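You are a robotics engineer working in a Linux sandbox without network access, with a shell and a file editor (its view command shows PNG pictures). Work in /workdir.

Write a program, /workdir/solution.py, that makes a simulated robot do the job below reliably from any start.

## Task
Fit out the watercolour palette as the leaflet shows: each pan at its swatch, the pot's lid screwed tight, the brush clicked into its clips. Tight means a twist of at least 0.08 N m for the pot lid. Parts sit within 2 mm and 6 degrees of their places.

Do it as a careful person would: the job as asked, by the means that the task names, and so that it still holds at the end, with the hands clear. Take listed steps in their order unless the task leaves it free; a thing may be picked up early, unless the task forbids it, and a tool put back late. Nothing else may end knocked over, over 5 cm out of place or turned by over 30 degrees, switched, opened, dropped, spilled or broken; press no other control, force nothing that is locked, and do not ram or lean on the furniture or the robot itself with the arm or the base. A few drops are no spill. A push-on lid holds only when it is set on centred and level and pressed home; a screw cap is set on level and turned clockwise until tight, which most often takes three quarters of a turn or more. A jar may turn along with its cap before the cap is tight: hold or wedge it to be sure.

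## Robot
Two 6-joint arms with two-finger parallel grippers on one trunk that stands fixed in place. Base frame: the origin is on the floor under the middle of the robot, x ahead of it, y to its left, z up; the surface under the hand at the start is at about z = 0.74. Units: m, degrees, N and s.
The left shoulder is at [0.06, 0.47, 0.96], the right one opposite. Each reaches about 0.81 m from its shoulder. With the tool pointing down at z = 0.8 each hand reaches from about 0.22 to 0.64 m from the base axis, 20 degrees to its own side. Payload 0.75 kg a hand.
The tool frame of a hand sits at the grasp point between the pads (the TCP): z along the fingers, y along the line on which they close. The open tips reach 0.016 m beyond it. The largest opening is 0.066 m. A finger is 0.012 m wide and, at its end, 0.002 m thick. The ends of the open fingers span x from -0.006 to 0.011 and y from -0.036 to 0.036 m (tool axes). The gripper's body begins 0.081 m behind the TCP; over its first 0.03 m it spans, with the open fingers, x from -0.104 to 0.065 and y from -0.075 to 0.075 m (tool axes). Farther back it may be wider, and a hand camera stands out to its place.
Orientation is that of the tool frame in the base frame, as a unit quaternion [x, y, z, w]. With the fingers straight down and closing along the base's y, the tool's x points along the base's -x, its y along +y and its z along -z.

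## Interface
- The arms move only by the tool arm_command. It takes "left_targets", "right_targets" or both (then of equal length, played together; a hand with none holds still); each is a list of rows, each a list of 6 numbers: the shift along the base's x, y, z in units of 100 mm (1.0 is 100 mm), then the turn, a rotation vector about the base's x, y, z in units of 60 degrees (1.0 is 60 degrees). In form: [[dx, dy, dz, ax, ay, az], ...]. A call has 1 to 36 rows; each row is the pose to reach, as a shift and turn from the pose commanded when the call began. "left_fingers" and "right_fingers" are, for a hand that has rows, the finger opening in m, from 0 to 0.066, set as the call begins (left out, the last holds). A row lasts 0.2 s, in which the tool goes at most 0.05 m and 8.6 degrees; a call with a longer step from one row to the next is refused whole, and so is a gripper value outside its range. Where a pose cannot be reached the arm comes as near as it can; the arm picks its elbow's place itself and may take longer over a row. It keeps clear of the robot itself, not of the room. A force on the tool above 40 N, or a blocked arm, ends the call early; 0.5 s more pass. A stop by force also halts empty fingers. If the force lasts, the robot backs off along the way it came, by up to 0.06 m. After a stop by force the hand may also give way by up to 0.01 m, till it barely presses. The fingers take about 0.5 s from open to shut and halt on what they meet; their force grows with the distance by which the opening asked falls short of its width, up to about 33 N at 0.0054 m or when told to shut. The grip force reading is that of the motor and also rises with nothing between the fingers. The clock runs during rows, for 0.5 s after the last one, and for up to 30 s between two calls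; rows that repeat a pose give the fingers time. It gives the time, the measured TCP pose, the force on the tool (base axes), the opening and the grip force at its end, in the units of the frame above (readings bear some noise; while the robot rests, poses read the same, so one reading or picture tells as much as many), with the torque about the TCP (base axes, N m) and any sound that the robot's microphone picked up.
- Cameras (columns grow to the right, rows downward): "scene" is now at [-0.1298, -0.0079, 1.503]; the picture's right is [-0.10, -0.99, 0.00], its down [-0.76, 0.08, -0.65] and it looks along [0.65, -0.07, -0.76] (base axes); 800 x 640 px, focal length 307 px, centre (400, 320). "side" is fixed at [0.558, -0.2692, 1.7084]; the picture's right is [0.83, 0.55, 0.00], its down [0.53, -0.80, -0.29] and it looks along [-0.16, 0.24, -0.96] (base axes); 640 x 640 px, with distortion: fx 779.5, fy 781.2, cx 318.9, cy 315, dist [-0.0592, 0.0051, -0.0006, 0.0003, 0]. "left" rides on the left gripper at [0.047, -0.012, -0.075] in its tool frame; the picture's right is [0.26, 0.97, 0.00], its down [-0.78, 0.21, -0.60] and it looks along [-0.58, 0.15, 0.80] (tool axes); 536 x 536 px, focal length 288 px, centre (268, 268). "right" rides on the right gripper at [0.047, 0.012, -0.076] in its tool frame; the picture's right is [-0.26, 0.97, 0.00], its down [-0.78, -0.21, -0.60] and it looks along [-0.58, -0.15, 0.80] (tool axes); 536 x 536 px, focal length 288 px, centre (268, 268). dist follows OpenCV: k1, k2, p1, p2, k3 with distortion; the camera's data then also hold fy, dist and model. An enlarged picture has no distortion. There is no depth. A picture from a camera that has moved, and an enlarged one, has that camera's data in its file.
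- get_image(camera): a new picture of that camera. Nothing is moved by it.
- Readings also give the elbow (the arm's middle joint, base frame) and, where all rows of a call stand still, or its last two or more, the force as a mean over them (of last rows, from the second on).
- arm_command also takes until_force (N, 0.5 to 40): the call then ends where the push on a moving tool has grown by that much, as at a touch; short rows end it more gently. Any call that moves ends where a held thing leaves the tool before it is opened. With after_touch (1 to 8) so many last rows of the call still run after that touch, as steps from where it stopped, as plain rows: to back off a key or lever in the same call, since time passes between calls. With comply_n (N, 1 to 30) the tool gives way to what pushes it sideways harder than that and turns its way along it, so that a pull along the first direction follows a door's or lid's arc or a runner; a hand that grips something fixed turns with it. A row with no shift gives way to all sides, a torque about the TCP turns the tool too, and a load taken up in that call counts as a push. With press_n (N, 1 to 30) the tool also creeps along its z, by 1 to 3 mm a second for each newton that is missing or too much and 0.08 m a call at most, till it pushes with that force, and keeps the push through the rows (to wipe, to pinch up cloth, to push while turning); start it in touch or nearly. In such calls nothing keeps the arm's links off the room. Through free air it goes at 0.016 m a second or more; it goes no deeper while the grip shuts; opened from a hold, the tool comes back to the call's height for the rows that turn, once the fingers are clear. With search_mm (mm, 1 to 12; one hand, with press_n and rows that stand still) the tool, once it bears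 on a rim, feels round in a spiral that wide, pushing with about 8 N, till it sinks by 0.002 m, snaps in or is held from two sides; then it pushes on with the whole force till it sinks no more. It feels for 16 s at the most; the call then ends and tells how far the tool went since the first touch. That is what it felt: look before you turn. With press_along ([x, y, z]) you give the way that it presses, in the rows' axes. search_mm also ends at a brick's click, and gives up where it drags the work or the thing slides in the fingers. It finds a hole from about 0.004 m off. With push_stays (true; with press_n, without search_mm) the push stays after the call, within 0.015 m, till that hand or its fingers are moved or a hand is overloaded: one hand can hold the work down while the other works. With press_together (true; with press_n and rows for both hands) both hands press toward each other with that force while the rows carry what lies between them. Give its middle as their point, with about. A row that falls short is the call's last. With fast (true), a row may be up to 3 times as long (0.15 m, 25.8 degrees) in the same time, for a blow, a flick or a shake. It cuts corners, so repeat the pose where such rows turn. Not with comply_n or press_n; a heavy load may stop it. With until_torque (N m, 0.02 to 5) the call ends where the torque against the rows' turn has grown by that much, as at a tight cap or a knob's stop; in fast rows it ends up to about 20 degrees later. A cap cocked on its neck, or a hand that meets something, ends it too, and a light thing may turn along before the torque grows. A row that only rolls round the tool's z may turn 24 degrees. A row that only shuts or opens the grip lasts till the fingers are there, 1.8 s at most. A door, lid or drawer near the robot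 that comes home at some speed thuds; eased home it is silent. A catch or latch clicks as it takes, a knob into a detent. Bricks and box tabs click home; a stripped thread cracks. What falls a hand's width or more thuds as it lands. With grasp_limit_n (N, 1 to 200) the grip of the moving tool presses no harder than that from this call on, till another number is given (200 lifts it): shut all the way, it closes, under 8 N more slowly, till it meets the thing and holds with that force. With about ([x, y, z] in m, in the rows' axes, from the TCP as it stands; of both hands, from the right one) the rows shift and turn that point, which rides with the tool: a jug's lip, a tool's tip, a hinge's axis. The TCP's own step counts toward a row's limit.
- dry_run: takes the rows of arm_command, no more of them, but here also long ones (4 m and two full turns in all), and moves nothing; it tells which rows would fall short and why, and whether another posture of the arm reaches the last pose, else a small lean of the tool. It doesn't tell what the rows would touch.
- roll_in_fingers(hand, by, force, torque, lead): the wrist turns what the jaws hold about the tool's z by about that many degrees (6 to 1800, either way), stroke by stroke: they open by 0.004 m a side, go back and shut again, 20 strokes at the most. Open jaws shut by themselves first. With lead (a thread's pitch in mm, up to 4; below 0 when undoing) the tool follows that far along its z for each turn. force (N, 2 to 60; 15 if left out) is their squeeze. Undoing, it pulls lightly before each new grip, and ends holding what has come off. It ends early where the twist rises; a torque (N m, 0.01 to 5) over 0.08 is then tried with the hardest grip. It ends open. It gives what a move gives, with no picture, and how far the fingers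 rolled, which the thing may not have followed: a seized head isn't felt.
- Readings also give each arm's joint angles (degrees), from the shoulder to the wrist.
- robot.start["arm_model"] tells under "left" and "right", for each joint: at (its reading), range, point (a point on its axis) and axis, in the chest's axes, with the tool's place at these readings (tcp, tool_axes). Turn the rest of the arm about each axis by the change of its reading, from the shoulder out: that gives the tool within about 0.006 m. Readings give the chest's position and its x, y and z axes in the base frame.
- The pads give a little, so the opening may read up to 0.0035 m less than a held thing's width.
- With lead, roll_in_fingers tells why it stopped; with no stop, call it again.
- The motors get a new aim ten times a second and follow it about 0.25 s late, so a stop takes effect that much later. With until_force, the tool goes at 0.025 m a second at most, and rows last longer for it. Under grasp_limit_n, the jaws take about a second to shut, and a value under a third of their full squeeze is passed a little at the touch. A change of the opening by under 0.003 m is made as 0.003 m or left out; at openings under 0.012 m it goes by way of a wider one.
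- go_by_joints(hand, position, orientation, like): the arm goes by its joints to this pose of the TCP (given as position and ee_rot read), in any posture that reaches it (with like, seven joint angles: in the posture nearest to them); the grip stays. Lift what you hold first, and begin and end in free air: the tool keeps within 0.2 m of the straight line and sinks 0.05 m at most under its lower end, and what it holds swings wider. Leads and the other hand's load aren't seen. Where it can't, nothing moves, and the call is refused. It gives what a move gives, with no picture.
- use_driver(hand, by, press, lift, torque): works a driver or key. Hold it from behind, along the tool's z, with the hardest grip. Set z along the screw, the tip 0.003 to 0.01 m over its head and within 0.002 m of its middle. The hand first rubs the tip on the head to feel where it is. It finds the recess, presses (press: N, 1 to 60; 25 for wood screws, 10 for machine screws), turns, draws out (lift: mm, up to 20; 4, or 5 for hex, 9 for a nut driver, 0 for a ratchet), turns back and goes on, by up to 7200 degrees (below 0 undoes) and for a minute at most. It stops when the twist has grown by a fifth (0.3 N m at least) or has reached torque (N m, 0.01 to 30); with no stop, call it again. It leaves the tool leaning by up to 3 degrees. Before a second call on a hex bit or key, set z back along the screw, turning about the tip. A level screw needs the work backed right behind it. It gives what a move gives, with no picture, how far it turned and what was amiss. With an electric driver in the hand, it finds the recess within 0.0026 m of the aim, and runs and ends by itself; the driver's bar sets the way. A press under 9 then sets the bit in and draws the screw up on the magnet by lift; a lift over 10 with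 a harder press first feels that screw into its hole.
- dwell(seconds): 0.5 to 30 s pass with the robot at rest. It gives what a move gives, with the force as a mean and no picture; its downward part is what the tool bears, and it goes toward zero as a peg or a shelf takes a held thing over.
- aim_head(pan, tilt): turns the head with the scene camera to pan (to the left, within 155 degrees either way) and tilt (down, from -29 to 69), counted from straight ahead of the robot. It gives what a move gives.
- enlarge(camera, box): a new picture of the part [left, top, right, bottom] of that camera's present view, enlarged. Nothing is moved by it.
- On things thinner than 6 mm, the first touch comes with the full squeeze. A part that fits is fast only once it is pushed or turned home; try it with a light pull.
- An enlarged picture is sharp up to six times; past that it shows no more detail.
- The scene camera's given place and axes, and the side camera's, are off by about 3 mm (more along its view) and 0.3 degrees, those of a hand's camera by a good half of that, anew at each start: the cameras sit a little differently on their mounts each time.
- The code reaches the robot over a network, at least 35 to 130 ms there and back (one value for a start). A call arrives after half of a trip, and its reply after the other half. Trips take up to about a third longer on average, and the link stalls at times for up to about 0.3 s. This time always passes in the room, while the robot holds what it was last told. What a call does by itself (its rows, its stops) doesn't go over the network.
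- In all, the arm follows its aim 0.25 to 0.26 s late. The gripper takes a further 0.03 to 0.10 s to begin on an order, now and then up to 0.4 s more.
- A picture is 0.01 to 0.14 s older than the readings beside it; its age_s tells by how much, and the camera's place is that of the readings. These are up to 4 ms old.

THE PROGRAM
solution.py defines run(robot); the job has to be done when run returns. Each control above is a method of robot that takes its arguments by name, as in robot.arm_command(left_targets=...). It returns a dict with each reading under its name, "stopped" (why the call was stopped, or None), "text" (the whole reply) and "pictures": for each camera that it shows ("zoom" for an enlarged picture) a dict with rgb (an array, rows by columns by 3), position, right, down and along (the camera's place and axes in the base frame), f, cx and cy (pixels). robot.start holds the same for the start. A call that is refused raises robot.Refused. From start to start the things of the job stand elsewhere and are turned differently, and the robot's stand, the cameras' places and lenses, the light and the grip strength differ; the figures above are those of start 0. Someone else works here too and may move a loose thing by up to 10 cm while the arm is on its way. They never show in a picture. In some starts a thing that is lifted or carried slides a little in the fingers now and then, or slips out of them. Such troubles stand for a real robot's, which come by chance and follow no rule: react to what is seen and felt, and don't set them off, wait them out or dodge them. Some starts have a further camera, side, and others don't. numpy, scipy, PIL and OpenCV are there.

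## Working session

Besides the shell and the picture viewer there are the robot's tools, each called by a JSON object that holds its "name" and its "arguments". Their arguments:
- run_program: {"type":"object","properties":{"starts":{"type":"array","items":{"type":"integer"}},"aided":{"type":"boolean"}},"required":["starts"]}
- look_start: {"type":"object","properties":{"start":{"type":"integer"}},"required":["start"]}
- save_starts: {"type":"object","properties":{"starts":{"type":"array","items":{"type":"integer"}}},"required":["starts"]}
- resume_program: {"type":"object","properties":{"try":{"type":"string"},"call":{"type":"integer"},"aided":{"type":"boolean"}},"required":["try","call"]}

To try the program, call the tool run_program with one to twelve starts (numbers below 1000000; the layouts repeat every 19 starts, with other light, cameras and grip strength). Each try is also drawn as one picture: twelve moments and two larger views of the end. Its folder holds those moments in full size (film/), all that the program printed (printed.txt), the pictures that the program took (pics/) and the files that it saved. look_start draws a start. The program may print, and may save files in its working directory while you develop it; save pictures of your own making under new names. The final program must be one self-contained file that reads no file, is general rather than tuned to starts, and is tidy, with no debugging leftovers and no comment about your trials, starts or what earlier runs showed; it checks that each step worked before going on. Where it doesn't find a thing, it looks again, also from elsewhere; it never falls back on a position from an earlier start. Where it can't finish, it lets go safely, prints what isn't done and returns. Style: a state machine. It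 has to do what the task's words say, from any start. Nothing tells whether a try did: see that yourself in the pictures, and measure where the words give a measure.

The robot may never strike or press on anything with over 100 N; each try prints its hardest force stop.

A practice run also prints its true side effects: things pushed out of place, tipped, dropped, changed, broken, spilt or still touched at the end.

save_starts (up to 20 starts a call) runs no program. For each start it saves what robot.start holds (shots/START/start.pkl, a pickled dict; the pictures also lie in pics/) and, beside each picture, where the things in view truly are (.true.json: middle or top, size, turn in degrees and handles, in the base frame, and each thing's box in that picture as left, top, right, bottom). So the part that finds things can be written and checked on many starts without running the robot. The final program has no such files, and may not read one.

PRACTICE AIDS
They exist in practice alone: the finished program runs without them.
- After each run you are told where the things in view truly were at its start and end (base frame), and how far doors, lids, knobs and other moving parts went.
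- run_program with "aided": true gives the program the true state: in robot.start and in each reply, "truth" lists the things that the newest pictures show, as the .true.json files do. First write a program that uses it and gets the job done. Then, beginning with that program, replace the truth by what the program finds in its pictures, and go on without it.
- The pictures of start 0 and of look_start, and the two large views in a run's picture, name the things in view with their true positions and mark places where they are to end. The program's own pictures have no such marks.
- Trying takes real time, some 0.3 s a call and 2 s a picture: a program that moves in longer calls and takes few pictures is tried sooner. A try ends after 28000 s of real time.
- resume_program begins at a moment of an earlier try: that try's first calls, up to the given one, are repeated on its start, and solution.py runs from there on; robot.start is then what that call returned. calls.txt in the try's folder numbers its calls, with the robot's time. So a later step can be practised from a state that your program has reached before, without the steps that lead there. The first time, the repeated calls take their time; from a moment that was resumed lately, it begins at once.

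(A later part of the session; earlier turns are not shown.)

```bash
cd /workdir; cat > lay.py <<'E'
import json,pickle,glob,numpy as np
for s in range(19):
    d=pickle.load(open(f'shots/{s}/start.pkl','rb'))
    print('==',s,list(d['pictures']),d['left_position'],d['right_position'],d['head pan, tilt'],d['chest position'],d['pictures']['scene']['position'],d['pictures']['scene']['f'],d['pictures']['scene']['rgb'].shape,d['pictures']['left']['f'],d['pictures']['left']['rgb'].shape, d['arm_model']['left']['point'][1])
    th={}
    for f in glob.glob(f'shots/{s}/pics/*.true.json'):
        for t in json.load(open(f))['things']:
            th[(t['name'],tuple(t['centre']))]=t
    for k in sorted(th):
        t=th[k]; print('   ',t['name'],t['centre'],t['size'],t['yaw'],t['tilt'])
E
python3 lay.py | head -330
```

```text
== 0 ['scene', 'right', 'left', 'side'] [0.3291, 0.1273, 1.0026] [0.3752, -0.1807, 1.001] [-5.9, 49.4] [0.0001, 0.0, 0.9599] [-0.1298 -0.0079  1.503 ] 306.7 (640, 800, 3) 287.7 (536, 536, 3) [0.06, 0.47, 0.0]
    brush rest [0.24, -0.187, 0.746] [0.09, 0.022, 0.013] -101.0 0
    mixing dish [0.52, -0.226, 0.748] [0.1, 0.04, 0.016] 1.0 0
    mould rib [0.282, 0.355, 0.747] [0.008, 0.137, 0.014] -90.0 0
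    mould rib [0.282, 0.4, 0.747] [0.008, 0.137, 0.014] -90.0 0
    paint pan [0.24, 0.167, 0.747] [0.024, 0.036, 0.014] -173.0 0
    paint pan [0.281, 0.253, 0.747] [0.024, 0.036, 0.014] -100.0 0
    paint pan [0.324, 0.186, 0.747] [0.024, 0.036, 0.014] 129.0 0
    paint pan [0.382, 0.134, 0.747] [0.024, 0.036, 0.014] -66.0 0
    paint pan [0.427, 0.194, 0.747] [0.024, 0.036, 0.014] -132.0 0
    paint pan [0.452, 0.117, 0.747] [0.024, 0.036, 0.014] 52.0 0
    paint pan [0.503, 0.217, 0.747] [0.024, 0.036, 0.014] -152.0 0
    paint pan [0.515, 0.13, 0.747] [0.024, 0.036, 0.014] 42.0 0
    pot lid [0.31, -0.332, 0.746] [0.043, 0.043, 0.013] 164.0 0
    travel brush [0.239, -0.191, 0.752] [0.168, 0.009, 0.009] -101.0 5
    water pot [0.397, -0.234, 0.759] [0.041, 0.041, 0.039] -22.0 0
    watercolour palette [0.425, -0.052, 0.748] [0.24, 0.22, 0.017] -90.0 0
== 1 ['scene', 'right', 'left', 'side'] [0.3424, 0.0832, 1.0375] [0.3487, -0.23, 1.0684] [6.9, 60.8] [-0.0002, -0.0001, 0.9601] [-0.1418  0.008   1.4886] 362.1 (640, 800, 3) 287.7 (536, 536, 3) [0.06, 0.47, 0.0]
    brush rest [0.298, -0.289, 0.746] [0.09, 0.022, 0.013] -80.0 0
    mixing dish [0.521, -0.304, 0.748] [0.1, 0.04, 0.016] 51.0 0
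    mould rib [0.282, 0.355, 0.747] [0.008, 0.137, 0.014] -90.0 0
    mould rib [0.282, 0.4, 0.747] [0.008, 0.137, 0.014] -90.0 0
    paint pan [0.218, 0.003, 0.747] [0.024, 0.036, 0.014] -108.0 0
    paint pan [0.222, 0.286, 0.747] [0.024, 0.036, 0.014] -81.0 0
    paint pan [0.32, 0.21, 0.747] [0.024, 0.036, 0.014] -88.0 0
    paint pan [0.412, 0.193, 0.747] [0.024, 0.036, 0.014] -73.0 0
    paint pan [0.414, 0.126, 0.747] [0.024, 0.036, 0.014] 151.0 0
    paint pan [0.484, 0.201, 0.747] [0.024, 0.036, 0.014] -176.0 0
    paint pan [0.502, 0.138, 0.747] [0.024, 0.036, 0.014] 81.0 0
    paint pan [0.563, 0.162, 0.747] [0.024, 0.036, 0.014] -163.0 0
    pot lid [0.405, -0.308, 0.746] [0.043, 0.043, 0.013] 126.0 0
    travel brush [0.299, -0.293, 0.752] [0.168, 0.009, 0.009] -80.0 5
    water pot [0.375, -0.219, 0.759] [0.041, 0.041, 0.039] -59.0 0
    watercolour palette [0.433, -0.043, 0.748] [0.24, 0.22, 0.017] -95.0 0
== 2 ['scene', 'right', 'left', 'side'] [0.3334, 0.1151, 0.9933] [0.3648, -0.203, 1.039] [4.7, 45.8] [-0.0, -0.0, 0.9599] [-0.1266  0.0066  1.5079] 368.8 (640, 800, 3) 287.7 (536, 536, 3) [0.06, 0.47, 0.0]
    brush rest [0.268, -0.139, 0.746] [0.09, 0.022, 0.013] -77.0 0
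    mixing dish [0.549, -0.346, 0.748] [0.1, 0.04, 0.016] 15.0 0
    mould rib [0.282, 0.355, 0.747] [0.008, 0.137, 0.014] -90.0 0
    mould rib [0.282, 0.4, 0.747] [0.008, 0.137, 0.014] -90.0 0
    paint pan [0.241, 0.087, 0.747] [0.024, 0.036, 0.014] 2.0 0
    paint pan [0.296, 0.136, 0.747] [0.024, 0.036, 0.014] -78.0 0
    paint pan [0.301, 0.23, 0.747] [0.024, 0.036, 0.014] 86.0 0
    paint pan [0.35, 0.28, 0.747] [0.024, 0.036, 0.014] 170.0 0
    paint pan [0.415, 0.199, 0.747] [0.024, 0.036, 0.014] 132.0 0
    paint pan [0.473, 0.144, 0.747] [0.024, 0.036, 0.014] 116.0 0
    paint pan [0.482, 0.237, 0.747] [0.024, 0.036, 0.014] -26.0 0
    paint pan [0.578, 0.167, 0.747] [0.024, 0.036, 0.014] -164.0 0
    pot lid [0.343, -0.316, 0.746] [0.043, 0.043, 0.013] 96.0 0
    travel brush [0.268, -0.143, 0.752] [0.168, 0.009, 0.009] -77.0 5
    water pot [0.437, -0.245, 0.759] [0.041, 0.041, 0.039] -172.0 0
    watercolour palette [0.481, -0.067, 0.748] [0.24, 0.22, 0.017] -91.0 0
== 3 ['scene', 'right', 'left', 'side'] [0.3495, 0.0404, 0.9889] [0.3368, -0.2953, 0.9851] [-0.3, 56.0] [-0.0, -0.0, 0.96] [-1.3600e-01 -4.0000e-04  1.4944e+00] 315.2 (640, 800, 3) 287.7 (536, 536, 3) [0.06, 0.47, 0.0]
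    brush rest [0.245, -0.28, 0.746] [0.09, 0.022, 0.013] -92.0 0
    mixing dish [0.51, -0.376, 0.748] [0.1, 0.04, 0.016] -36.0 0
    mould rib [0.282, 0.305, 0.747] [0.008, 0.137, 0.014] -90.0 0
    mould rib [0.282, 0.35, 0.747] [0.008, 0.137, 0.014] -90.0 0
    paint pan [0.233, 0.148, 0.747] [0.024, 0.036, 0.014] -156.0 0
    paint pan [0.259, 0.038, 0.747] [0.024, 0.036, 0.014] 96.0 0
    paint pan [0.301, 0.199, 0.747] [0.024, 0.036, 0.014] 98.0 0
    paint pan [0.384, 0.109, 0.747] [0.024, 0.036, 0.014] 33.0 0
    paint pan [0.456, 0.126, 0.747] [0.024, 0.036, 0.014] 3.0 0
    paint pan [0.469, 0.069, 0.747] [0.024, 0.036, 0.014] -13.0 0
    paint pan [0.531, 0.063, 0.747] [0.024, 0.036, 0.014] 93.0 0
    paint pan [0.539, 0.137, 0.747] [0.024, 0.036, 0.014] -89.0 0
    pot lid [0.331, -0.279, 0.746] [0.043, 0.043, 0.013] -45.0 0
    travel brush [0.244, -0.284, 0.752] [0.168, 0.009, 0.009] -92.0 5
    water pot [0.413, -0.305, 0.759] [0.041, 0.041, 0.039] -158.0 0
    watercolour palette [0.447, -0.09, 0.748] [0.24, 0.22, 0.017] -90.0 0
== 4 ['scene', 'right', 'left', 'side'] [0.2863, 0.0349, 1.0461] [0.3714, -0.3408, 1.0477] [-13.3, 50.9] [-0.0001, 0.0, 0.96] [-0.1329 -0.0175  1.5009] 414.9 (640, 800, 3) 287.7 (536, 536, 3) [0.06, 0.47, 0.0]
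    brush rest [0.224, -0.36, 0.746] [0.09, 0.022, 0.013] -101.0 0
    mixing dish [0.486, -0.342, 0.748] [0.1, 0.04, 0.016] -134.0 0
    mould rib [0.282, 0.255, 0.747] [0.008, 0.137, 0.014] -90.0 0
    mould rib [0.282, 0.3, 0.747] [0.008, 0.137, 0.014] -90.0 0
    paint pan [0.224, 0.128, 0.747] [0.024, 0.036, 0.014] -3.0 0
    paint pan [0.282, -0.027, 0.747] [0.024, 0.036, 0.014] -176.0 0
    paint pan [0.306, 0.129, 0.747] [0.024, 0.036, 0.014] 126.0 0
    paint pan [0.347, 0.056, 0.747] [0.024, 0.036, 0.014] -45.0 0
    paint pan [0.418, 0.016, 0.747] [0.024, 0.036, 0.014] -85.0 0
    paint pan [0.433, 0.087, 0.747] [0.024, 0.036, 0.014] -175.0 0
    paint pan [0.493, 0.089, 0.747] [0.024, 0.036, 0.014] 85.0 0
    paint pan [0.561, 0.037, 0.747] [0.024, 0.036, 0.014] 25.0 0
    pot lid [0.285, -0.304, 0.746] [0.043, 0.043, 0.013] 100.0 0
    travel brush [0.223, -0.364, 0.752] [0.168, 0.009, 0.009] -101.0 5
    water pot [0.357, -0.329, 0.759] [0.041, 0.041, 0.039] -43.0 0
    watercolour palette [0.477, -0.146, 0.748] [0.24, 0.22, 0.017] -86.0 0
== 5 ['scene', 'right', 'left', 'side'] [0.2772, 0.0816, 1.0622] [0.3157, -0.1576, 1.0494] [-3.5, 51.9] [0.0001, -0.0001, 0.9598] [-0.1319 -0.0046  1.4996] 332.9 (640, 800, 3) 287.7 (536, 536, 3) [0.06, 0.47, 0.0]
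    brush rest [0.254, -0.174, 0.746] [0.09, 0.022, 0.013] -115.0 0
    mixing dish [0.563, -0.328, 0.748] [0.1, 0.04, 0.016] -119.0 0
    mould rib [0.282, 0.355, 0.747] [0.008, 0.137, 0.014] -90.0 0
    mould rib [0.282, 0.4, 0.747] [0.008, 0.137, 0.014] -90.0 0
    paint pan [0.264, 0.019, 0.747] [0.024, 0.036, 0.014] -144.0 0
    paint pan [0.278, 0.08, 0.747] [0.024, 0.036, 0.014] -116.0 0
    paint pan [0.332, 0.146, 0.747] [0.024, 0.036, 0.014] -113.0 0
    paint pan [0.431, 0.214, 0.747] [0.024, 0.036, 0.014] -78.0 0
    paint pan [0.468, 0.076, 0.747] [0.024, 0.036, 0.014] -81.0 0
    paint pan [0.485, 0.126, 0.747] [0.024, 0.036, 0.014] 88.0 0
    paint pan [0.585, 0.101, 0.747] [0.024, 0.036, 0.014] -146.0 0
    paint pan [0.595, 0.203, 0.747] [0.024, 0.036, 0.014] 88.0 0
    pot lid [0.281, -0.359, 0.746] [0.043, 0.043, 0.013] 13.0 0
    travel brush [0.252, -0.177, 0.752] [0.168, 0.009, 0.009] -115.0 5
    water pot [0.384, -0.296, 0.759] [0.041, 0.041, 0.039] -77.0 0
    watercolour palette [0.44, -0.095, 0.748] [0.24, 0.22, 0.017] -100.0 0
== 6 ['scene', 'right', 'left', 'side'] [0.3437, 0.0761, 0.9888] [0.3197, -0.1496, 1.0352] [-11.0, 57.7] [0.0002, 0.0001, 0.9602] [-0.139  -0.0132  1.4923] 311.1 (640, 800, 3) 287.7 (536, 536, 3) [0.06, 0.47, 0.0]
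    brush rest [0.243, -0.274, 0.746] [0.09, 0.022, 0.013] -105.0 0
    mixing dish [0.507, -0.243, 0.748] [0.1, 0.04, 0.016] -178.0 0
    mould rib [0.282, 0.355, 0.747] [0.008, 0.137, 0.014] -90.0 0
    mould rib [0.282, 0.4, 0.747] [0.008, 0.137, 0.014] -90.0 0
    paint pan [0.22, 0.188, 0.747] [0.024, 0.036, 0.014] -107.0 0
    paint pan [0.228, 0.118, 0.747] [0.024, 0.036, 0.014] 97.0 0
    paint pan [0.252, 0.009, 0.747] [0.024, 0.036, 0.014] 26.0 0
    paint pan [0.354, 0.115, 0.747] [0.024, 0.036, 0.014] -130.0 0
    paint pan [0.447, 0.206, 0.747] [0.024, 0.036, 0.014] 159.0 0
    paint pan [0.499, 0.129, 0.747] [0.024, 0.036, 0.014] -14.0 0
    paint pan [0.564, 0.198, 0.747] [0.024, 0.036, 0.014] 104.0 0
    paint pan [0.57, 0.1, 0.747] [0.024, 0.036, 0.014] 91.0 0
    pot lid [0.364, -0.289, 0.746] [0.043, 0.043, 0.013] 94.0 0
    travel brush [0.241, -0.277, 0.752] [0.168, 0.009, 0.009] -105.0 5
    water pot [0.24, -0.117, 0.759] [0.041, 0.041, 0.039] 161.0 0
    watercolour palette [0.424, -0.055, 0.748] [0.24, 0.22, 0.017] -91.0 0
== 7 ['scene', 'right', 'left', 'side'] [0.3889, 0.1486, 0.9494] [0.412, -0.2294, 0.9739] [8.2, 65.3] [-0.0, 0.0, 0.9602] [-0.1473  0.0085  1.4837] 371.9 (640, 800, 3) 287.7 (536, 536, 3) [0.06, 0.47, 0.0]
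    brush rest [0.262, -0.236, 0.746] [0.09, 0.022, 0.013] -79.0 0
    mixing dish [0.515, -0.26, 0.748] [0.1, 0.04, 0.016] 42.0 0
    mould rib [0.282, 0.405, 0.747] [0.008, 0.137, 0.014] -90.0 0
    paint pan [0.24, 0.001, 0.747] [0.024, 0.036, 0.014] 142.0 0
    paint pan [0.282, 0.162, 0.747] [0.024, 0.036, 0.014] -78.0 0
    paint pan [0.321, 0.282, 0.747] [0.024, 0.036, 0.014] -176.0 0
    paint pan [0.348, 0.194, 0.747] [0.024, 0.036, 0.014] -114.0 0
    paint pan [0.403, 0.319, 0.747] [0.024, 0.036, 0.014] 100.0 0
    paint pan [0.417, 0.165, 0.747] [0.024, 0.036, 0.014] 63.0 0
    paint pan [0.473, 0.226, 0.747] [0.024, 0.036, 0.014] -168.0 0
    paint pan [0.498, 0.164, 0.747] [0.024, 0.036, 0.014] 178.0 0
    palette leaflet [0.711, 0.049, 0.873] [0.42, 0.193, 0.265] -86.0 0
    pot lid [0.388, -0.22, 0.746] [0.043, 0.043, 0.013] 150.0 0
    travel brush [0.263, -0.24, 0.752] [0.168, 0.009, 0.009] -79.0 5
    water pot [0.223, -0.101, 0.759] [0.041, 0.041, 0.039] 33.0 0
    watercolour palette [0.44, -0.011, 0.748] [0.24, 0.22, 0.017] -95.0 0
== 8 ['scene', 'right', 'left', 'side'] [0.2879, 0.0099, 1.0402] [0.3753, -0.4014, 0.9992] [-19.8, 59.0] [0.0, 0.0001, 0.9601] [-0.1432 -0.0229  1.4908] 347.1 (640, 800, 3) 287.7 (536, 536, 3) [0.06, 0.47, 0.0]
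    brush rest [0.249, -0.295, 0.746] [0.09, 0.022, 0.013] -119.0 0
    mixing dish [0.459, -0.4, 0.748] [0.1, 0.04, 0.016] 52.0 0
    mould rib [0.282, 0.255, 0.747] [0.008, 0.137, 0.014] -90.0 0
    mould rib [0.282, 0.3, 0.747] [0.008, 0.137, 0.014] -90.0 0
    paint pan [0.218, 0.066, 0.747] [0.024, 0.036, 0.014] -94.0 0
    paint pan [0.259, -0.064, 0.747] [0.024, 0.036, 0.014] -71.0 0
    paint pan [0.269, 0.015, 0.747] [0.024, 0.036, 0.014] -85.0 0
    paint pan [0.289, 0.136, 0.747] [0.024, 0.036, 0.014] -127.0 0
    paint pan [0.445, 0.086, 0.747] [0.024, 0.036, 0.014] 82.0 0
    paint pan [0.484, 0.162, 0.747] [0.024, 0.036, 0.014] 127.0 0
    paint pan [0.499, 0.027, 0.747] [0.024, 0.036, 0.014] 16.0 0
    paint pan [0.553, 0.027, 0.747] [0.024, 0.036, 0.014] -180.0 0
    pot lid [0.314, -0.437, 0.746] [0.043, 0.043, 0.013] 21.0 0
    travel brush [0.246, -0.298, 0.752] [0.168, 0.009, 0.009] -119.0 5
    water pot [0.341, -0.348, 0.759] [0.041, 0.041, 0.039] -122.0 0
    watercolour palette [0.452, -0.154, 0.748] [0.24, 0.22, 0.017] 93.0 0
== 9 ['scene', 'right', 'left', 'side'] [0.3896, 0.1468, 0.9494] [0.3604, -0.2107, 1.0175] [7.2, 56.9] [-0.0002, 0.0001, 0.96] [-0.1375  0.0088  1.4932] 326.6 (640, 800, 3) 287.7 (536, 536, 3) [0.06, 0.47, 0.0]
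    brush rest [0.232, -0.207, 0.746] [0.09, 0.022, 0.013] -81.0 0
    deckle frame [0.47, 0.405, 0.746] [0.21, 0.16, 0.013] -90.0 0
    mixing dish [0.517, -0.285, 0.748] [0.1, 0.04, 0.016] -122.0 0
    mould rib [0.282, 0.355, 0.747] [0.008, 0.137, 0.014] -90.0 0
    paint pan [0.231, 0.088, 0.747] [0.024, 0.036, 0.014] 161.0 0
    paint pan [0.246, 0.188, 0.747] [0.024, 0.036, 0.014] -120.0 0
    paint pan [0.255, 0.284, 0.747] [0.024, 0.036, 0.014] 173.0 0
    paint pan [0.391, 0.123, 0.747] [0.024, 0.036, 0.014] 136.0 0
    paint pan [0.42, 0.2, 0.747] [0.024, 0.036, 0.014] -71.0 0
    paint pan [0.487, 0.216, 0.747] [0.024, 0.036, 0.014] 129.0 0
    paint pan [0.518, 0.117, 0.747] [0.024, 0.036, 0.014] 117.0 0
    paint pan [0.552, 0.174, 0.747] [0.024, 0.036, 0.014] -41.0 0
    pot lid [0.399, -0.325, 0.746] [0.043, 0.043, 0.013] 170.0 0
    travel brush [0.232, -0.211, 0.752] [0.168, 0.009, 0.009] -81.0 5
    water pot [0.407, -0.231, 0.759] [0.041, 0.041, 0.039] -73.0 0
    watercolour palette [0.42, -0.05, 0.748] [0.24, 0.22, 0.017] -90.0 0
== 10 ['scene', 'right', 'left', 'side'] [0.3482, 0.053, 1.0093] [0.4434, -0.2842, 0.9928] [-2.2, 48.2] [0.0, -0.0001, 0.9601] [-0.1285 -0.0029  1.5045] 382.0 (640, 800, 3) 287.7 (536, 536, 3) [0.06, 0.47, 0.0]
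    brush rest [0.28, -0.321, 0.746] [0.09, 0.022, 0.013] -103.0 0
    mixing dish [0.462, -0.356, 0.748] [0.1, 0.04, 0.016] -83.0 0
    mould rib [0.282, 0.305, 0.747] [0.008, 0.137, 0.014] -90.0 0
    paint pan [0.229, -0.067, 0.747] [0.024, 0.036, 0.014] -85.0 0
    paint pan [0.306, 0.14, 0.747] [0.024, 0.036, 0.014] -87.0 0
    paint pan [0.316, 0.084, 0.747] [0.024, 0.036, 0.014] -54.0 0
    paint pan [0.367, 0.182, 0.747] [0.024, 0.036, 0.014] 133.0 0
    paint pan [0.408, 0.111, 0.747] [0.024, 0.036, 0.014] 157.0 0
    paint pan [0.424, 0.171, 0.747] [0.024, 0.036, 0.014] -83.0 0
    paint pan [0.512, 0.086, 0.747] [0.024, 0.036, 0.014] 44.0 0
    paint pan [0.512, 0.204, 0.747] [0.024, 0.036, 0.014] -160.0 0
    palette leaflet [0.72, -0.127, 0.873] [0.42, 0.193, 0.265] -93.0 0
    pot lid [0.367, -0.376, 0.746] [0.043, 0.043, 0.013] 53.0 0
    travel brush [0.278, -0.324, 0.752] [0.168, 0.009, 0.009] -103.0 5
    water pot [0.356, -0.308, 0.759] [0.041, 0.041, 0.039] -89.0 0
    watercolour palette [0.451, -0.096, 0.748] [0.24, 0.22, 0.017] -81.0 0
== 11 ['scene', 'right', 'left', 'side'] [0.287, -0.0072, 0.9484] [0.3869, -0.4026, 1.0728] [-21.2, 58.7] [-0.0, -0.0001, 0.96] [-0.1435 -0.0246  1.4911] 329.8 (640, 800, 3) 287.7 (536, 536, 3) [0.06, 0.47, 0.0]
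    brush rest [0.234, -0.324, 0.746] [0.09, 0.022, 0.013] -93.0 0
    mixing dish [0.445, -0.398, 0.748] [0.1, 0.04, 0.016] 24.0 0
    mould rib [0.282, 0.255, 0.747] [0.008, 0.137, 0.014] -90.0 0
    mould rib [0.282, 0.3, 0.747] [0.008, 0.137, 0.014] -90.0 0
    paint pan [0.219, 0.162, 0.747] [0.024, 0.036, 0.014] -76.0 0
    paint pan [0.268, 0.052, 0.747] [0.024, 0.036, 0.014] 89.0 0
    paint pan [0.27, -0.061, 0.747] [0.024, 0.036, 0.014] 11.0 0
    paint pan [0.384, -0.014, 0.747] [0.024, 0.036, 0.014] 17.0 0
    paint pan [0.414, 0.116, 0.747] [0.024, 0.036, 0.014] -24.0 0
    paint pan [0.468, 0.033, 0.747] [0.024, 0.036, 0.014] 19.0 0
    paint pan [0.534, -0.004, 0.747] [0.024, 0.036, 0.014] -125.0 0
    paint pan [0.585, 0.089, 0.747] [0.024, 0.036, 0.014] -4.0 0
    pot lid [0.294, -0.372, 0.746] [0.043, 0.043, 0.013] 171.0 0
    travel brush [0.233, -0.328, 0.752] [0.168, 0.009, 0.009] -93.0 5
    water pot [0.283, -0.219, 0.759] [0.041, 0.041, 0.039] 173.0 0
    watercolour palette [0.467, -0.179, 0.748] [0.24, 0.22, 0.017] 3.0 0
== 12 ['scene', 'right', 'left', 'side'] [0.3334, 0.1145, 0.9921] [0.4058, -0.2582, 1.0501] [3.1, 57.8] [-0.0001, 0.0001, 0.96] [-0.1381  0.0038  1.4921] 397.3 (640, 800, 3) 287.7 (536, 536, 3) [0.06, 0.47, 0.0]
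    brush rest [0.232, -0.268, 0.746] [0.09, 0.022, 0.013] -90.0 0
    mixing dish [0.456, -0.215, 0.748] [0.1, 0.04, 0.016] 13.0 0
    mould rib [0.282, 0.355, 0.747] [0.008, 0.137, 0.014] -90.0 0
    mould rib [0.282, 0.4, 0.747] [0.008, 0.137, 0.014] -90.0 0
    paint pan [0.215, 0.074, 0.747] [0.024, 0.036, 0.014] 145.0 0
    paint pan [0.237, 0.214, 0.747] [0.024, 0.036, 0.014] -67.0 0
    paint pan [0.365, 0.152, 0.747] [0.024, 0.036, 0.014] -55.0 0
    paint pan [0.376, 0.213, 0.747] [0.024, 0.036, 0.014] 157.0 0
    paint pan [0.448, 0.21, 0.747] [0.024, 0.036, 0.014] 74.0 0
    paint pan [0.481, 0.149, 0.747] [0.024, 0.036, 0.014] -61.0 0
    paint pan [0.56, 0.176, 0.747] [0.024, 0.036, 0.014] 130.0 0
    paint pan [0.568, 0.088, 0.747] [0.024, 0.036, 0.014] 122.0 0
    pot lid [0.322, -0.347, 0.746] [0.043, 0.043, 0.013] -3.0 0
    travel brush [0.231, -0.272, 0.752] [0.168, 0.009, 0.009] -90.0 5
    water pot [0.357, -0.278, 0.759] [0.041, 0.041, 0.039] -82.0 0
    watercolour palette [0.379, -0.041, 0.748] [0.24, 0.22, 0.017] -91.0 0
== 13 ['scene', 'right', 'left', 'side'] [0.331, 0.1213, 0.9833] [0.366, -0.1997, 0.9722] [4.8, 58.4] [0.0001, -0.0001, 0.9601] [-0.1388  0.0058  1.4915] 410.8 (640, 800, 3) 287.7 (536, 536, 3) [0.06, 0.47, 0.0]
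    brush rest [0.258, -0.188, 0.746] [0.09, 0.022, 0.013] -55.0 0
    mixing dish [0.501, -0.324, 0.748] [0.1, 0.04, 0.016] -6.0 0
    mould rib [0.282, 0.355, 0.747] [0.008, 0.137, 0.014] -90.0 0
    mould rib [0.282, 0.4, 0.747] [0.008, 0.137, 0.014] -90.0 0
    paint pan [0.215, 0.028, 0.747] [0.024, 0.036, 0.014] 31.0 0
    paint pan [0.246, 0.156, 0.747] [0.024, 0.036, 0.014] -39.0 0
    paint pan [0.287, 0.087, 0.747] [0.024, 0.036, 0.014] -25.0 0
    paint pan [0.303, 0.277, 0.747] [0.024, 0.036, 0.014] -173.0 0
    paint pan [0.351, 0.151, 0.747] [0.024, 0.036, 0.014] -151.0 0
    paint pan [0.467, 0.211, 0.747] [0.024, 0.036, 0.014] 24.0 0
    paint pan [0.555, 0.09, 0.747] [0.024, 0.036, 0.014] 66.0 0
    paint pan [0.559, 0.244, 0.747] [0.024, 0.036, 0.014] -96.0 0
    pot lid [0.302, -0.327, 0.746] [0.043, 0.043, 0.013] 42.0 0
    travel brush [0.26, -0.192, 0.752] [0.168, 0.009, 0.009] -55.0 5
    water pot [0.412, -0.253, 0.759] [0.041, 0.041, 0.039] 12.0 0
    watercolour palette [0.473, -0.082, 0.748] [0.24, 0.22, 0.017] -87.0 0
== 14 ['scene', 'right', 'left', 'side'] [0.3437, 0.0768, 1.013] [0.3596, -0.211, 1.0331] [0.2, 54.9] [0.0001, 0.0001, 0.9599] [-1.3480e-01  2.0000e-04  1.4957e+00] 409.4 (640, 800, 3) 287.7 (536, 536, 3) [0.06, 0.47, 0.0]
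    brush rest [0.258, -0.277, 0.746] [0.09, 0.022, 0.013] -108.0 0
    mixing dish [0.521, -0.299, 0.748] [0.1, 0.04, 0.016] -55.0 0
    mould rib [0.282, 0.355, 0.747] [0.008, 0.137, 0.014] -90.0 0
    paint pan [0.219, 0.171, 0.747] [0.024, 0.036, 0.014] -114.0 0
    paint pan [0.265, 0.062, 0.747] [0.024, 0.036, 0.014] 63.0 0
    paint pan [0.28, 0.121, 0.747] [0.024, 0.036, 0.014] -167.0 0
    paint pan [0.361, 0.134, 0.747] [0.024, 0.036, 0.014] -16.0 0
    paint pan [0.427, 0.185, 0.747] [0.024, 0.036, 0.014] 51.0 0
    paint pan [0.484, 0.16, 0.747] [0.024, 0.036, 0.014] -98.0 0
    paint pan [0.557, 0.198, 0.747] [0.024, 0.036, 0.014] 134.0 0
    paint pan [0.566, 0.139, 0.747] [0.024, 0.036, 0.014] -55.0 0
    palette leaflet [0.712, -0.126, 0.873] [0.42, 0.193, 0.265] -100.0 0
    pot lid [0.332, -0.242, 0.746] [0.043, 0.043, 0.013] 103.0 0
    travel brush [0.256, -0.281, 0.752] [0.168, 0.009, 0.009] -108.0 5
    water pot [0.402, -0.252, 0.759] [0.041, 0.041, 0.039] -106.0 0
    watercolour palette [0.426, -0.06, 0.748] [0.24, 0.22, 0.017] -95.0 0
== 15 ['scene', 'right', 'left', 'side'] [0.3391, 0.0955, 0.9734] [0.4261, -0.3081, 1.0397] [4.0, 50.4] [0.0002, 0.0, 0.96] [-0.1306  0.0054  1.5016] 335.1 (640, 800, 3) 287.7 (536, 536, 3) [0.06, 0.47, 0.0]
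    brush rest [0.249, -0.266, 0.746] [0.09, 0.022, 0.013] -116.0 0
    mixing dish [0.46, -0.382, 0.748] [0.1, 0.04, 0.016] -24.0 0
    mould rib [0.282, 0.305, 0.747] [0.008, 0.137, 0.014] -90.0 0
    mould rib [0.282, 0.35, 0.747] [0.008, 0.137, 0.014] -90.0 0
    paint pan [0.249, 0.136, 0.747] [0.024, 0.036, 0.014] 163.0 0
    paint pan [0.254, -0.03, 0.747] [0.024, 0.036, 0.014] -47.0 0
    paint pan [0.318, 0.078, 0.747] [0.024, 0.036, 0.014] 21.0 0
    paint pan [0.41, 0.101, 0.747] [0.024, 0.036, 0.014] 101.0 0
    paint pan [0.412, 0.197, 0.747] [0.024, 0.036, 0.014] 138.0 0
    paint pan [0.493, 0.192, 0.747] [0.024, 0.036, 0.014] -120.0 0
    paint pan [0.494, 0.066, 0.747] [0.024, 0.036, 0.014] 88.0 0
    paint pan [0.573, 0.137, 0.747] [0.024, 0.036, 0.014] 1.0 0
    pot lid [0.331, -0.375, 0.746] [0.043, 0.043, 0.013] 83.0 0
    travel brush [0.247, -0.269, 0.752] [0.168, 0.009, 0.009] -116.0 5
    water pot [0.388, -0.287, 0.759] [0.041, 0.041, 0.039] -91.0 0
    watercolour palette [0.439, -0.094, 0.748] [0.24, 0.22, 0.017] -87.0 0
== 16 ['scene', 'right', 'left', 'side'] [0.3441, 0.0716, 0.9766] [0.3723, -0.2745, 1.0794] [-3.9, 46.9] [-0.0001, -0.0001, 0.96] [-0.1274 -0.0055  1.5063] 298.7 (640, 800, 3) 287.7 (536, 536, 3) [0.06, 0.47, 0.0]
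    brush rest [0.238, -0.284, 0.746] [0.09, 0.022, 0.013] -112.0 0
    mixing dish [0.508, -0.3, 0.748] [0.1, 0.04, 0.016] 117.0 0
    mould rib [0.282, 0.355, 0.747] [0.008, 0.137, 0.014] -90.0 0
    mould rib [0.282, 0.4, 0.747] [0.008, 0.137, 0.014] -90.0 0
    paint pan [0.258, -0.01, 0.747] [0.024, 0.036, 0.014] -135.0 0
    paint pan [0.284, 0.237, 0.747] [0.024, 0.036, 0.014] -94.0 0
    paint pan [0.337, 0.122, 0.747] [0.024, 0.036, 0.014] -2.0 0
    paint pan [0.34, 0.229, 0.747] [0.024, 0.036, 0.014] -132.0 0
    paint pan [0.422, 0.126, 0.747] [0.024, 0.036, 0.014] -113.0 0
    paint pan [0.486, 0.111, 0.747] [0.024, 0.036, 0.014] 175.0 0
    paint pan [0.579, 0.094, 0.747] [0.024, 0.036, 0.014] -55.0 0
    paint pan [0.591, 0.208, 0.747] [0.024, 0.036, 0.014] 65.0 0
    pot lid [0.419, -0.273, 0.746] [0.043, 0.043, 0.013] -62.0 0
    travel brush [0.237, -0.287, 0.752] [0.168, 0.009, 0.009] -112.0 5
    water pot [0.355, -0.213, 0.759] [0.041, 0.041, 0.039] -4.0 0
    watercolour palette [0.46, -0.062, 0.748] [0.24, 0.22, 0.017] -179.0 0
== 17 ['scene', 'right', 'left', 'side'] [0.3373, 0.1044, 1.0252] [0.3061, -0.1766, 1.0685] [-8.8, 54.7] [-0.0001, -0.0002, 0.9601] [-0.1354 -0.011   1.4961] 352.4 (640, 800, 3) 287.7 (536, 536, 3) [0.06, 0.47, 0.0]
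    brush rest [0.228, -0.233, 0.746] [0.09, 0.022, 0.013] -78.0 0
    mixing dish [0.532, -0.313, 0.748] [0.1, 0.04, 0.016] -90.0 0
    mould rib [0.282, 0.355, 0.747] [0.008, 0.137, 0.014] -90.0 0
    mould rib [0.282, 0.4, 0.747] [0.008, 0.137, 0.014] -90.0 0
    paint pan [0.229, -0.033, 0.747] [0.024, 0.036, 0.014] -8.0 0
    paint pan [0.233, 0.019, 0.747] [0.024, 0.036, 0.014] 99.0 0
    paint pan [0.233, 0.139, 0.747] [0.024, 0.036, 0.014] -126.0 0
    paint pan [0.306, 0.128, 0.747] [0.024, 0.036, 0.014] 38.0 0
    paint pan [0.327, 0.234, 0.747] [0.024, 0.036, 0.014] -46.0 0
    paint pan [0.447, 0.266, 0.747] [0.024, 0.036, 0.014] 13.0 0
    paint pan [0.492, 0.139, 0.747] [0.024, 0.036, 0.014] 46.0 0
    paint pan [0.556, 0.246, 0.747] [0.024, 0.036, 0.014] 138.0 0
    pot lid [0.408, -0.299, 0.746] [0.043, 0.043, 0.013] 14.0 0
    travel brush [0.229, -0.237, 0.752] [0.168, 0.009, 0.009] -78.0 5
    water pot [0.326, -0.251, 0.759] [0.041, 0.041, 0.039] 40.0 0
    watercolour palette [0.419, -0.047, 0.748] [0.24, 0.22, 0.017] -91.0 0
== 18 ['scene', 'right', 'left', 'side'] [0.3505, 0.0316, 0.9831] [0.4037, -0.2875, 1.0073] [-25.1, 54.0] [-0.0001, -0.0001, 0.9601] [-0.1409 -0.031   1.4968] 341.1 (640, 800, 3) 287.7 (536, 536, 3) [0.06, 0.47, 0.0]
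    brush rest [0.314, -0.349, 0.746] [0.09, 0.022, 0.013] -69.0 0
    mixing dish [0.528, -0.37, 0.748] [0.1, 0.04, 0.016] -88.0 0
    mould rib [0.282, 0.255, 0.747] [0.008, 0.137, 0.014] -90.0 0
    mould rib [0.282, 0.3, 0.747] [0.008, 0.137, 0.014] -90.0 0
    paint pan [0.233, -0.058, 0.747] [0.024, 0.036, 0.014] 42.0 0
    paint pan [0.297, 0.155, 0.747] [0.024, 0.036, 0.014] -126.0 0
    paint pan [0.324, 0.068, 0.747] [0.024, 0.036, 0.014] -2.0 0
    paint pan [0.376, 0.116, 0.747] [0.024, 0.036, 0.014] -109.0 0
    paint pan [0.451, 0.063, 0.747] [0.024, 0.036, 0.014] -39.0 0
    paint pan [0.452, 0.123, 0.747] [0.024, 0.036, 0.014] -92.0 0
    paint pan [0.544, 0.033, 0.747] [0.024, 0.036, 0.014] 116.0 0
    paint pan [0.565, 0.137, 0.747] [0.024, 0.036, 0.014] 157.0 0
    pot lid [0.448, -0.438, 0.746] [0.043, 0.043, 0.013] -149.0 0
    travel brush [0.315, -0.353, 0.752] [0.168, 0.009, 0.009] -69.0 5
    water pot [0.457, -0.3, 0.759] [0.041, 0.041, 0.039] -81.0 0
    watercolour palette [0.469, -0.124, 0.748] [0.24, 0.22, 0.017] -90.0 0
```

```bash
cd /workdir; mkdir -p v; python3 -c "
import cv2,numpy as np
ims=[cv2.imread(f'shots/{s}/pics/000_scene.png') for s in range(19)]
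for k in range(0,19,6):
    t=[cv2.resize(i,(800,640))[140:500] for i in ims[k:k+6]]
    while len(t)<6:t.append(t[0]*0)
    cv2.imwrite(f'v/m{k}.png',np.vstack([np.hstack(t[i:i+2]) for i in (0,2,4)]))
"
```

```text
(no output)
```

View /workdir/v/m0.png

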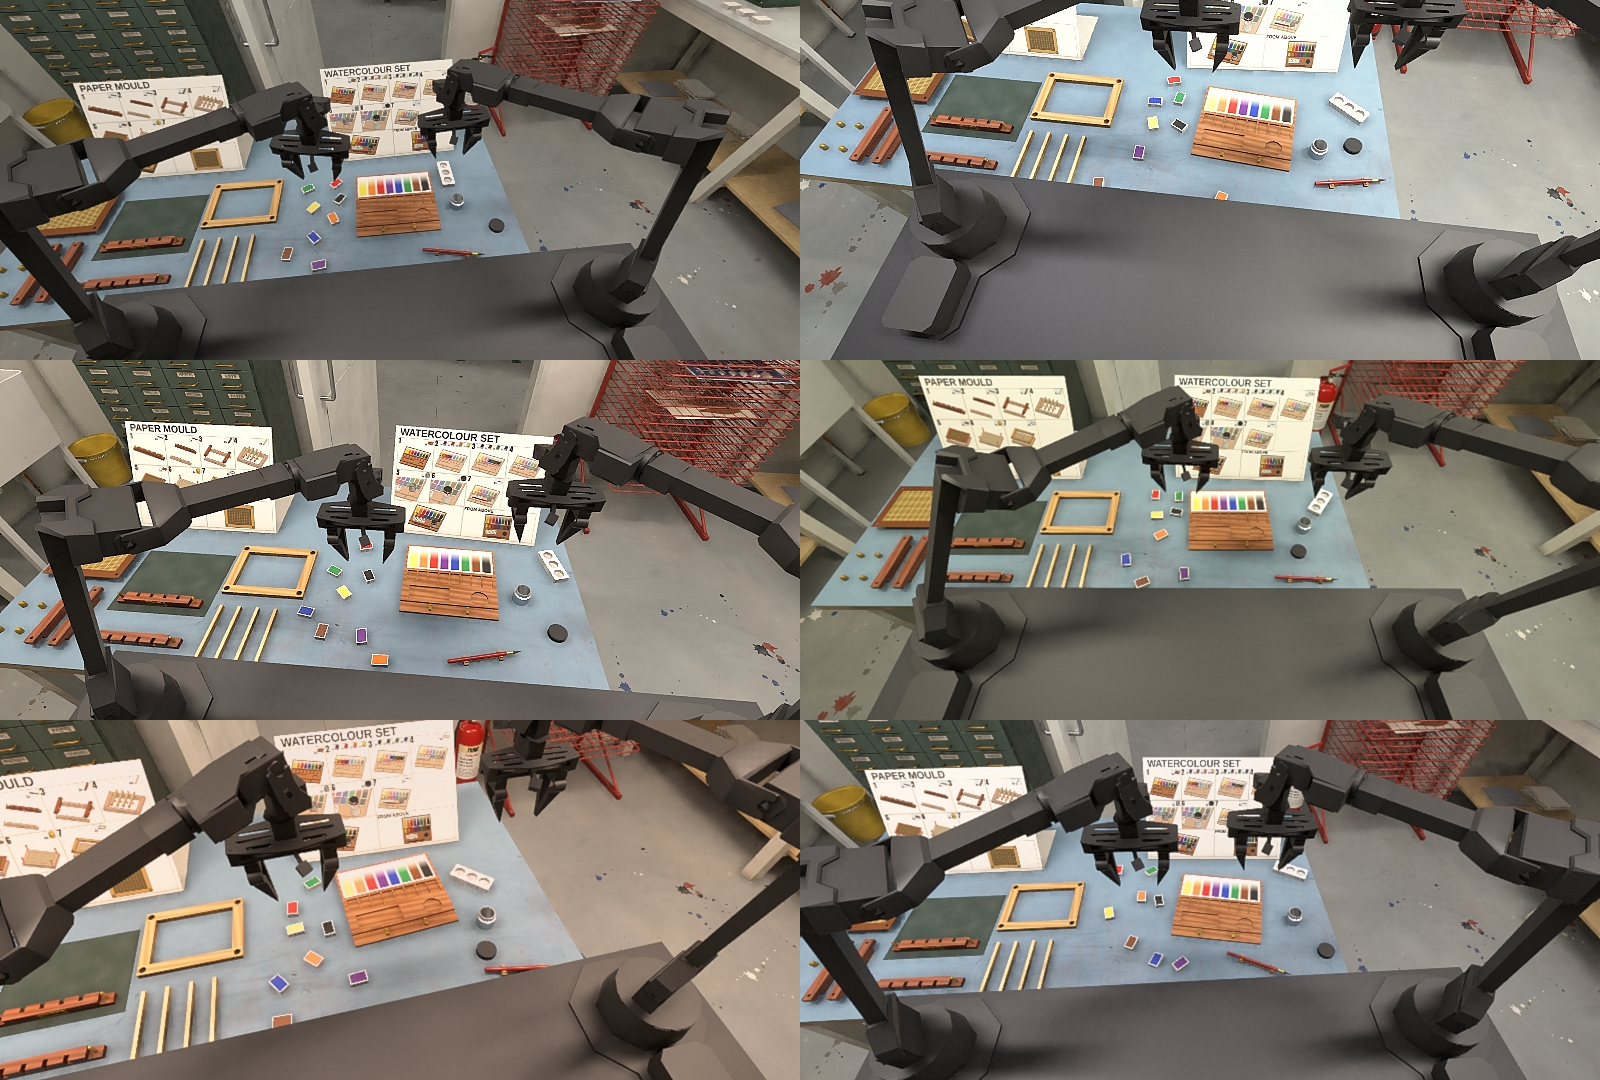

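View /workdir/v/m6.png

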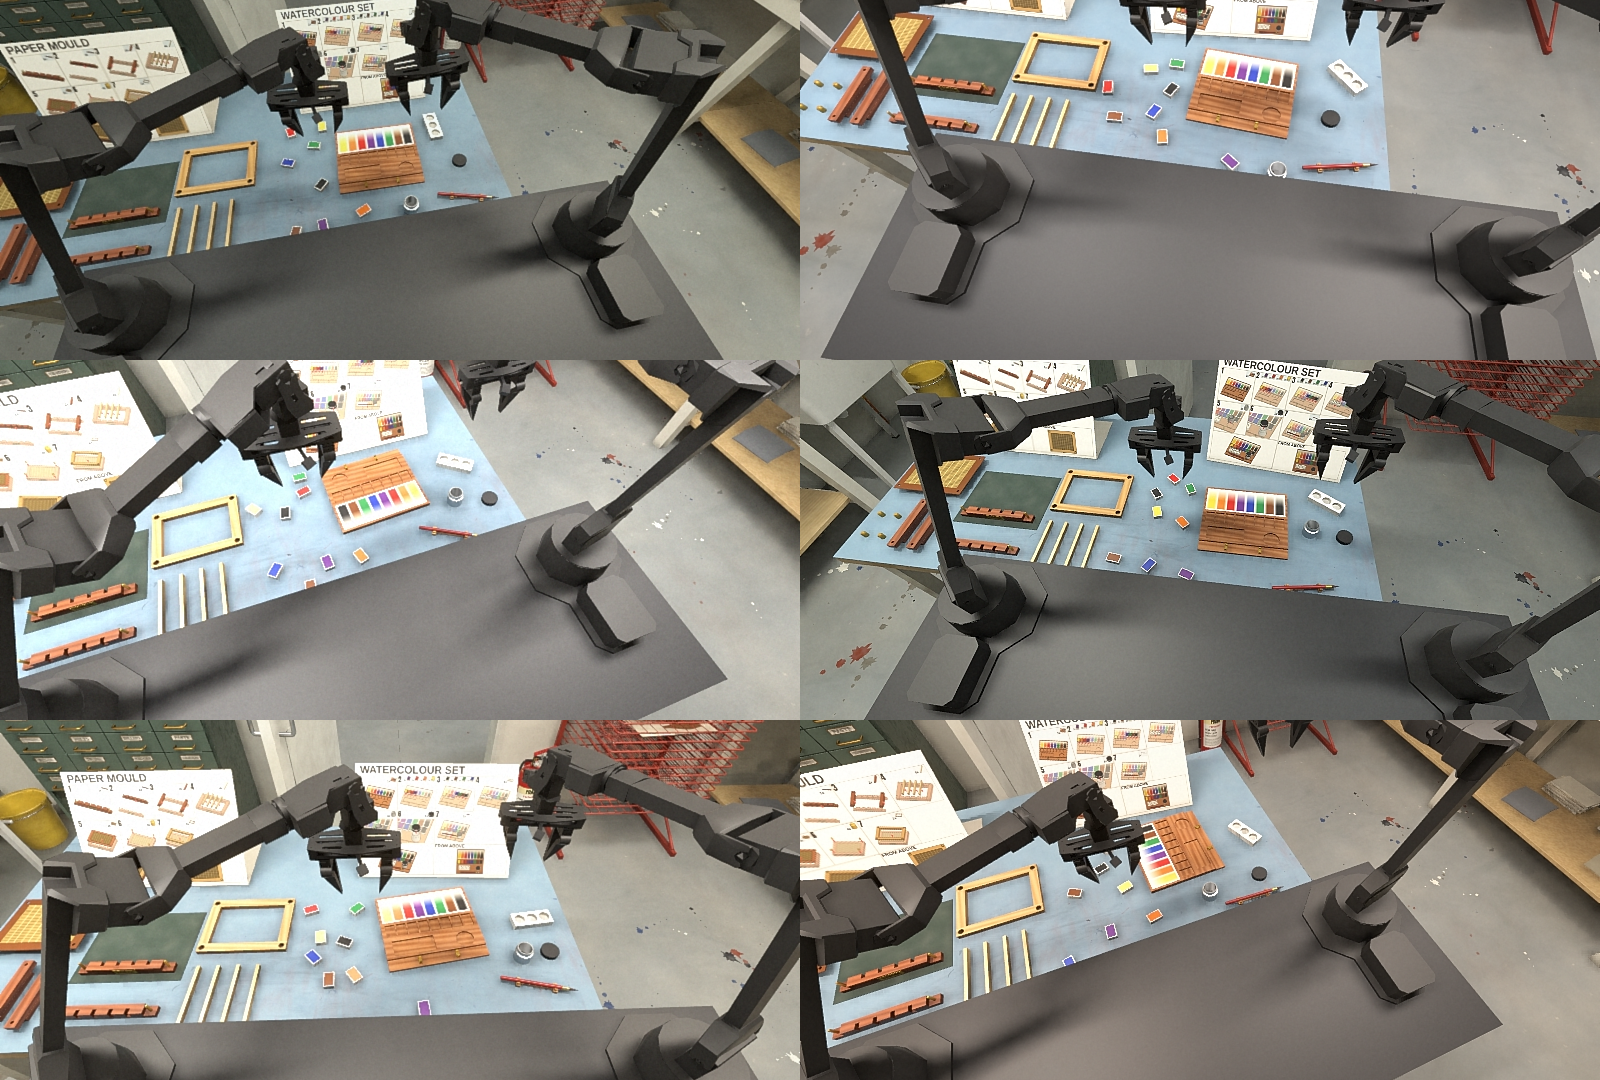

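View /workdir/v/m12.png

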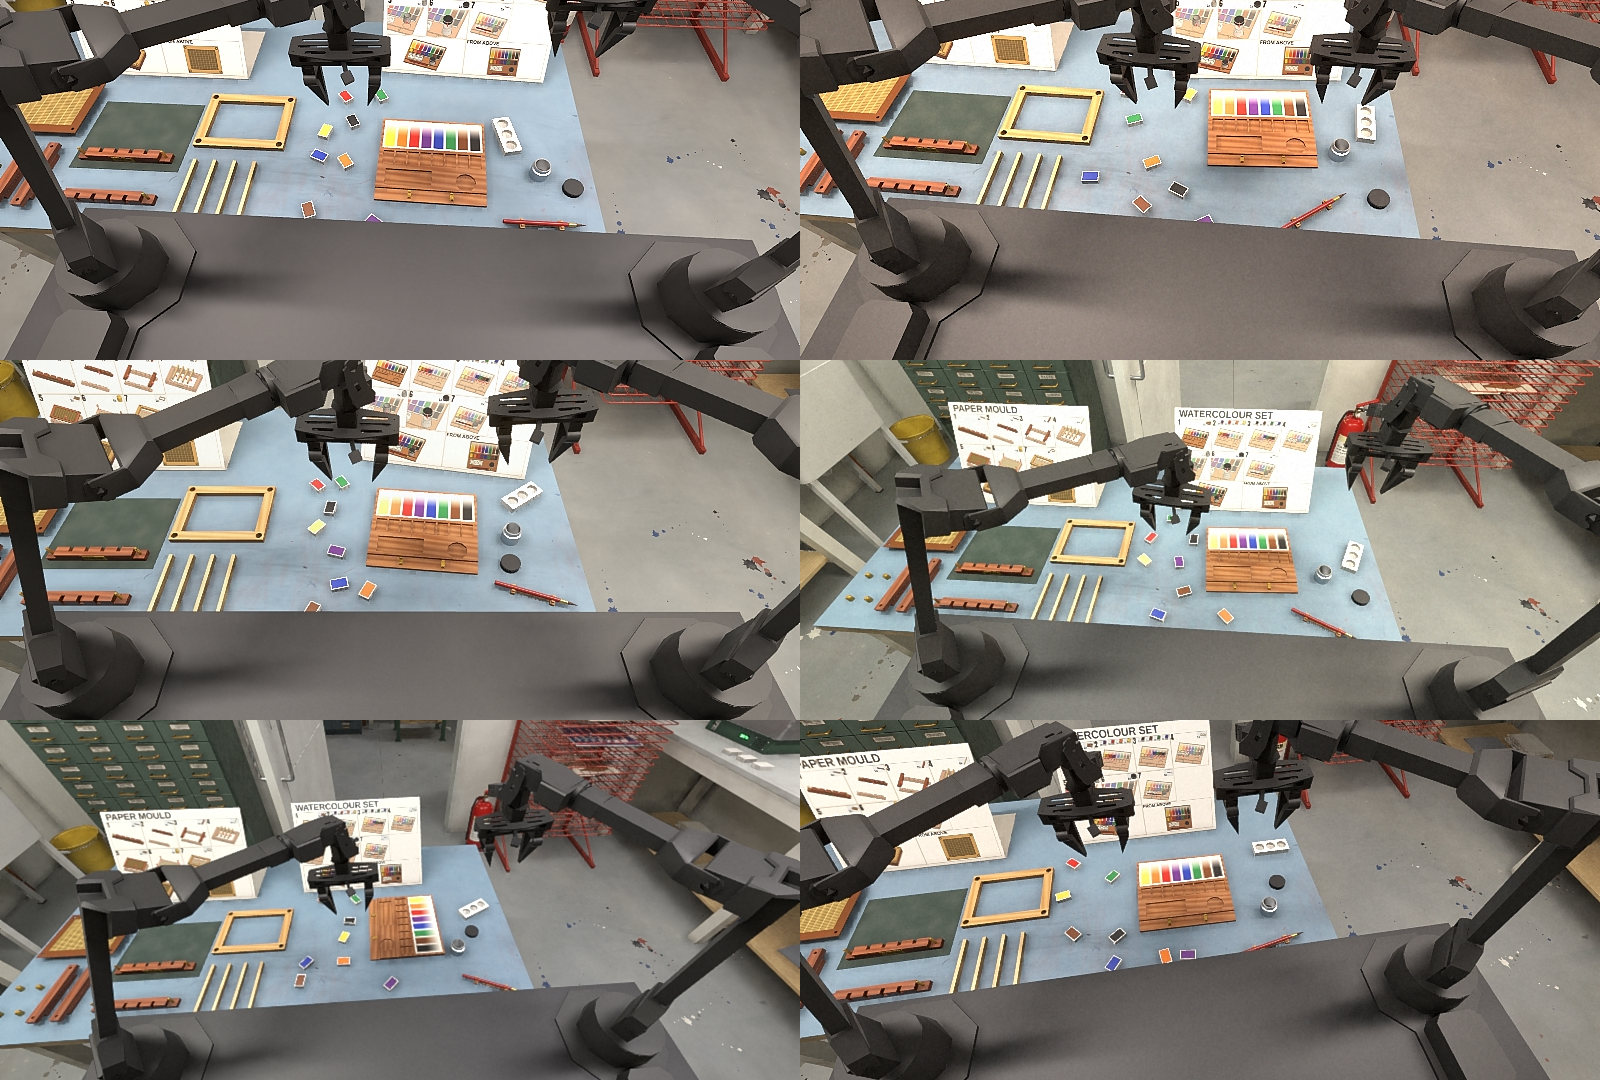

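```bash
cd /workdir; cat > solution.py <<'E'
import numpy as np, cv2, time
def proj(p,P):
    d=np.array(P)-p['position']
    return p['cx']+p['f']*d@p['right']/(d@p['along']), p['cy']+p['f']*d@p['down']/(d@p['along'])
def run(robot):
    print(robot.start.get('truth'))
    n=8
    r=robot.arm_command(left_targets=[[0,2.0*(i+1)/n,0.3*(i+1)/n,0,0,0] for i in range(n)],right_targets=[[0,-2.0*(i+1)/n,0.3*(i+1)/n,0,0,0] for i in range(n)])
    print(r['text'], list(r), list(r['pictures']))
    r=robot.get_image(camera='scene'); p=r['pictures']['scene']
    print(r['text'])
    def z(cam,p,P,h):
        u,v=proj(p,P)
        r=robot.enlarge(camera=cam,box=[int(u-h),int(v-h),int(u+h),int(v+h)])
        q=r['pictures']['zoom']
        print(r['text'],{a:(b if a!='rgb' else b.shape) for a,b in q.items()})
    z('scene',p,[0.71,-0.06,0.87],75)
    z('scene',p,[0.71,0.04,0.92],35)
    z('scene',p,[0.71,-0.16,0.92],35)
    z('scene',p,[0.69,0.04,0.82],35)
    z('scene',p,[0.69,-0.16,0.82],35)
    z('scene',p,[0.425,-0.052,0.75],55)
    z('scene',p,[0.35,-0.25,0.75],55)
    r=robot.get_image(camera='side'); p=r['pictures']['side']
    z('side',p,[0.425,-0.052,0.75],140)
    z('side',p,[0.24,-0.19,0.75],75)
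    z('side',p,[0.35,-0.28,0.75],75)
E
```

```text
(no output)
```

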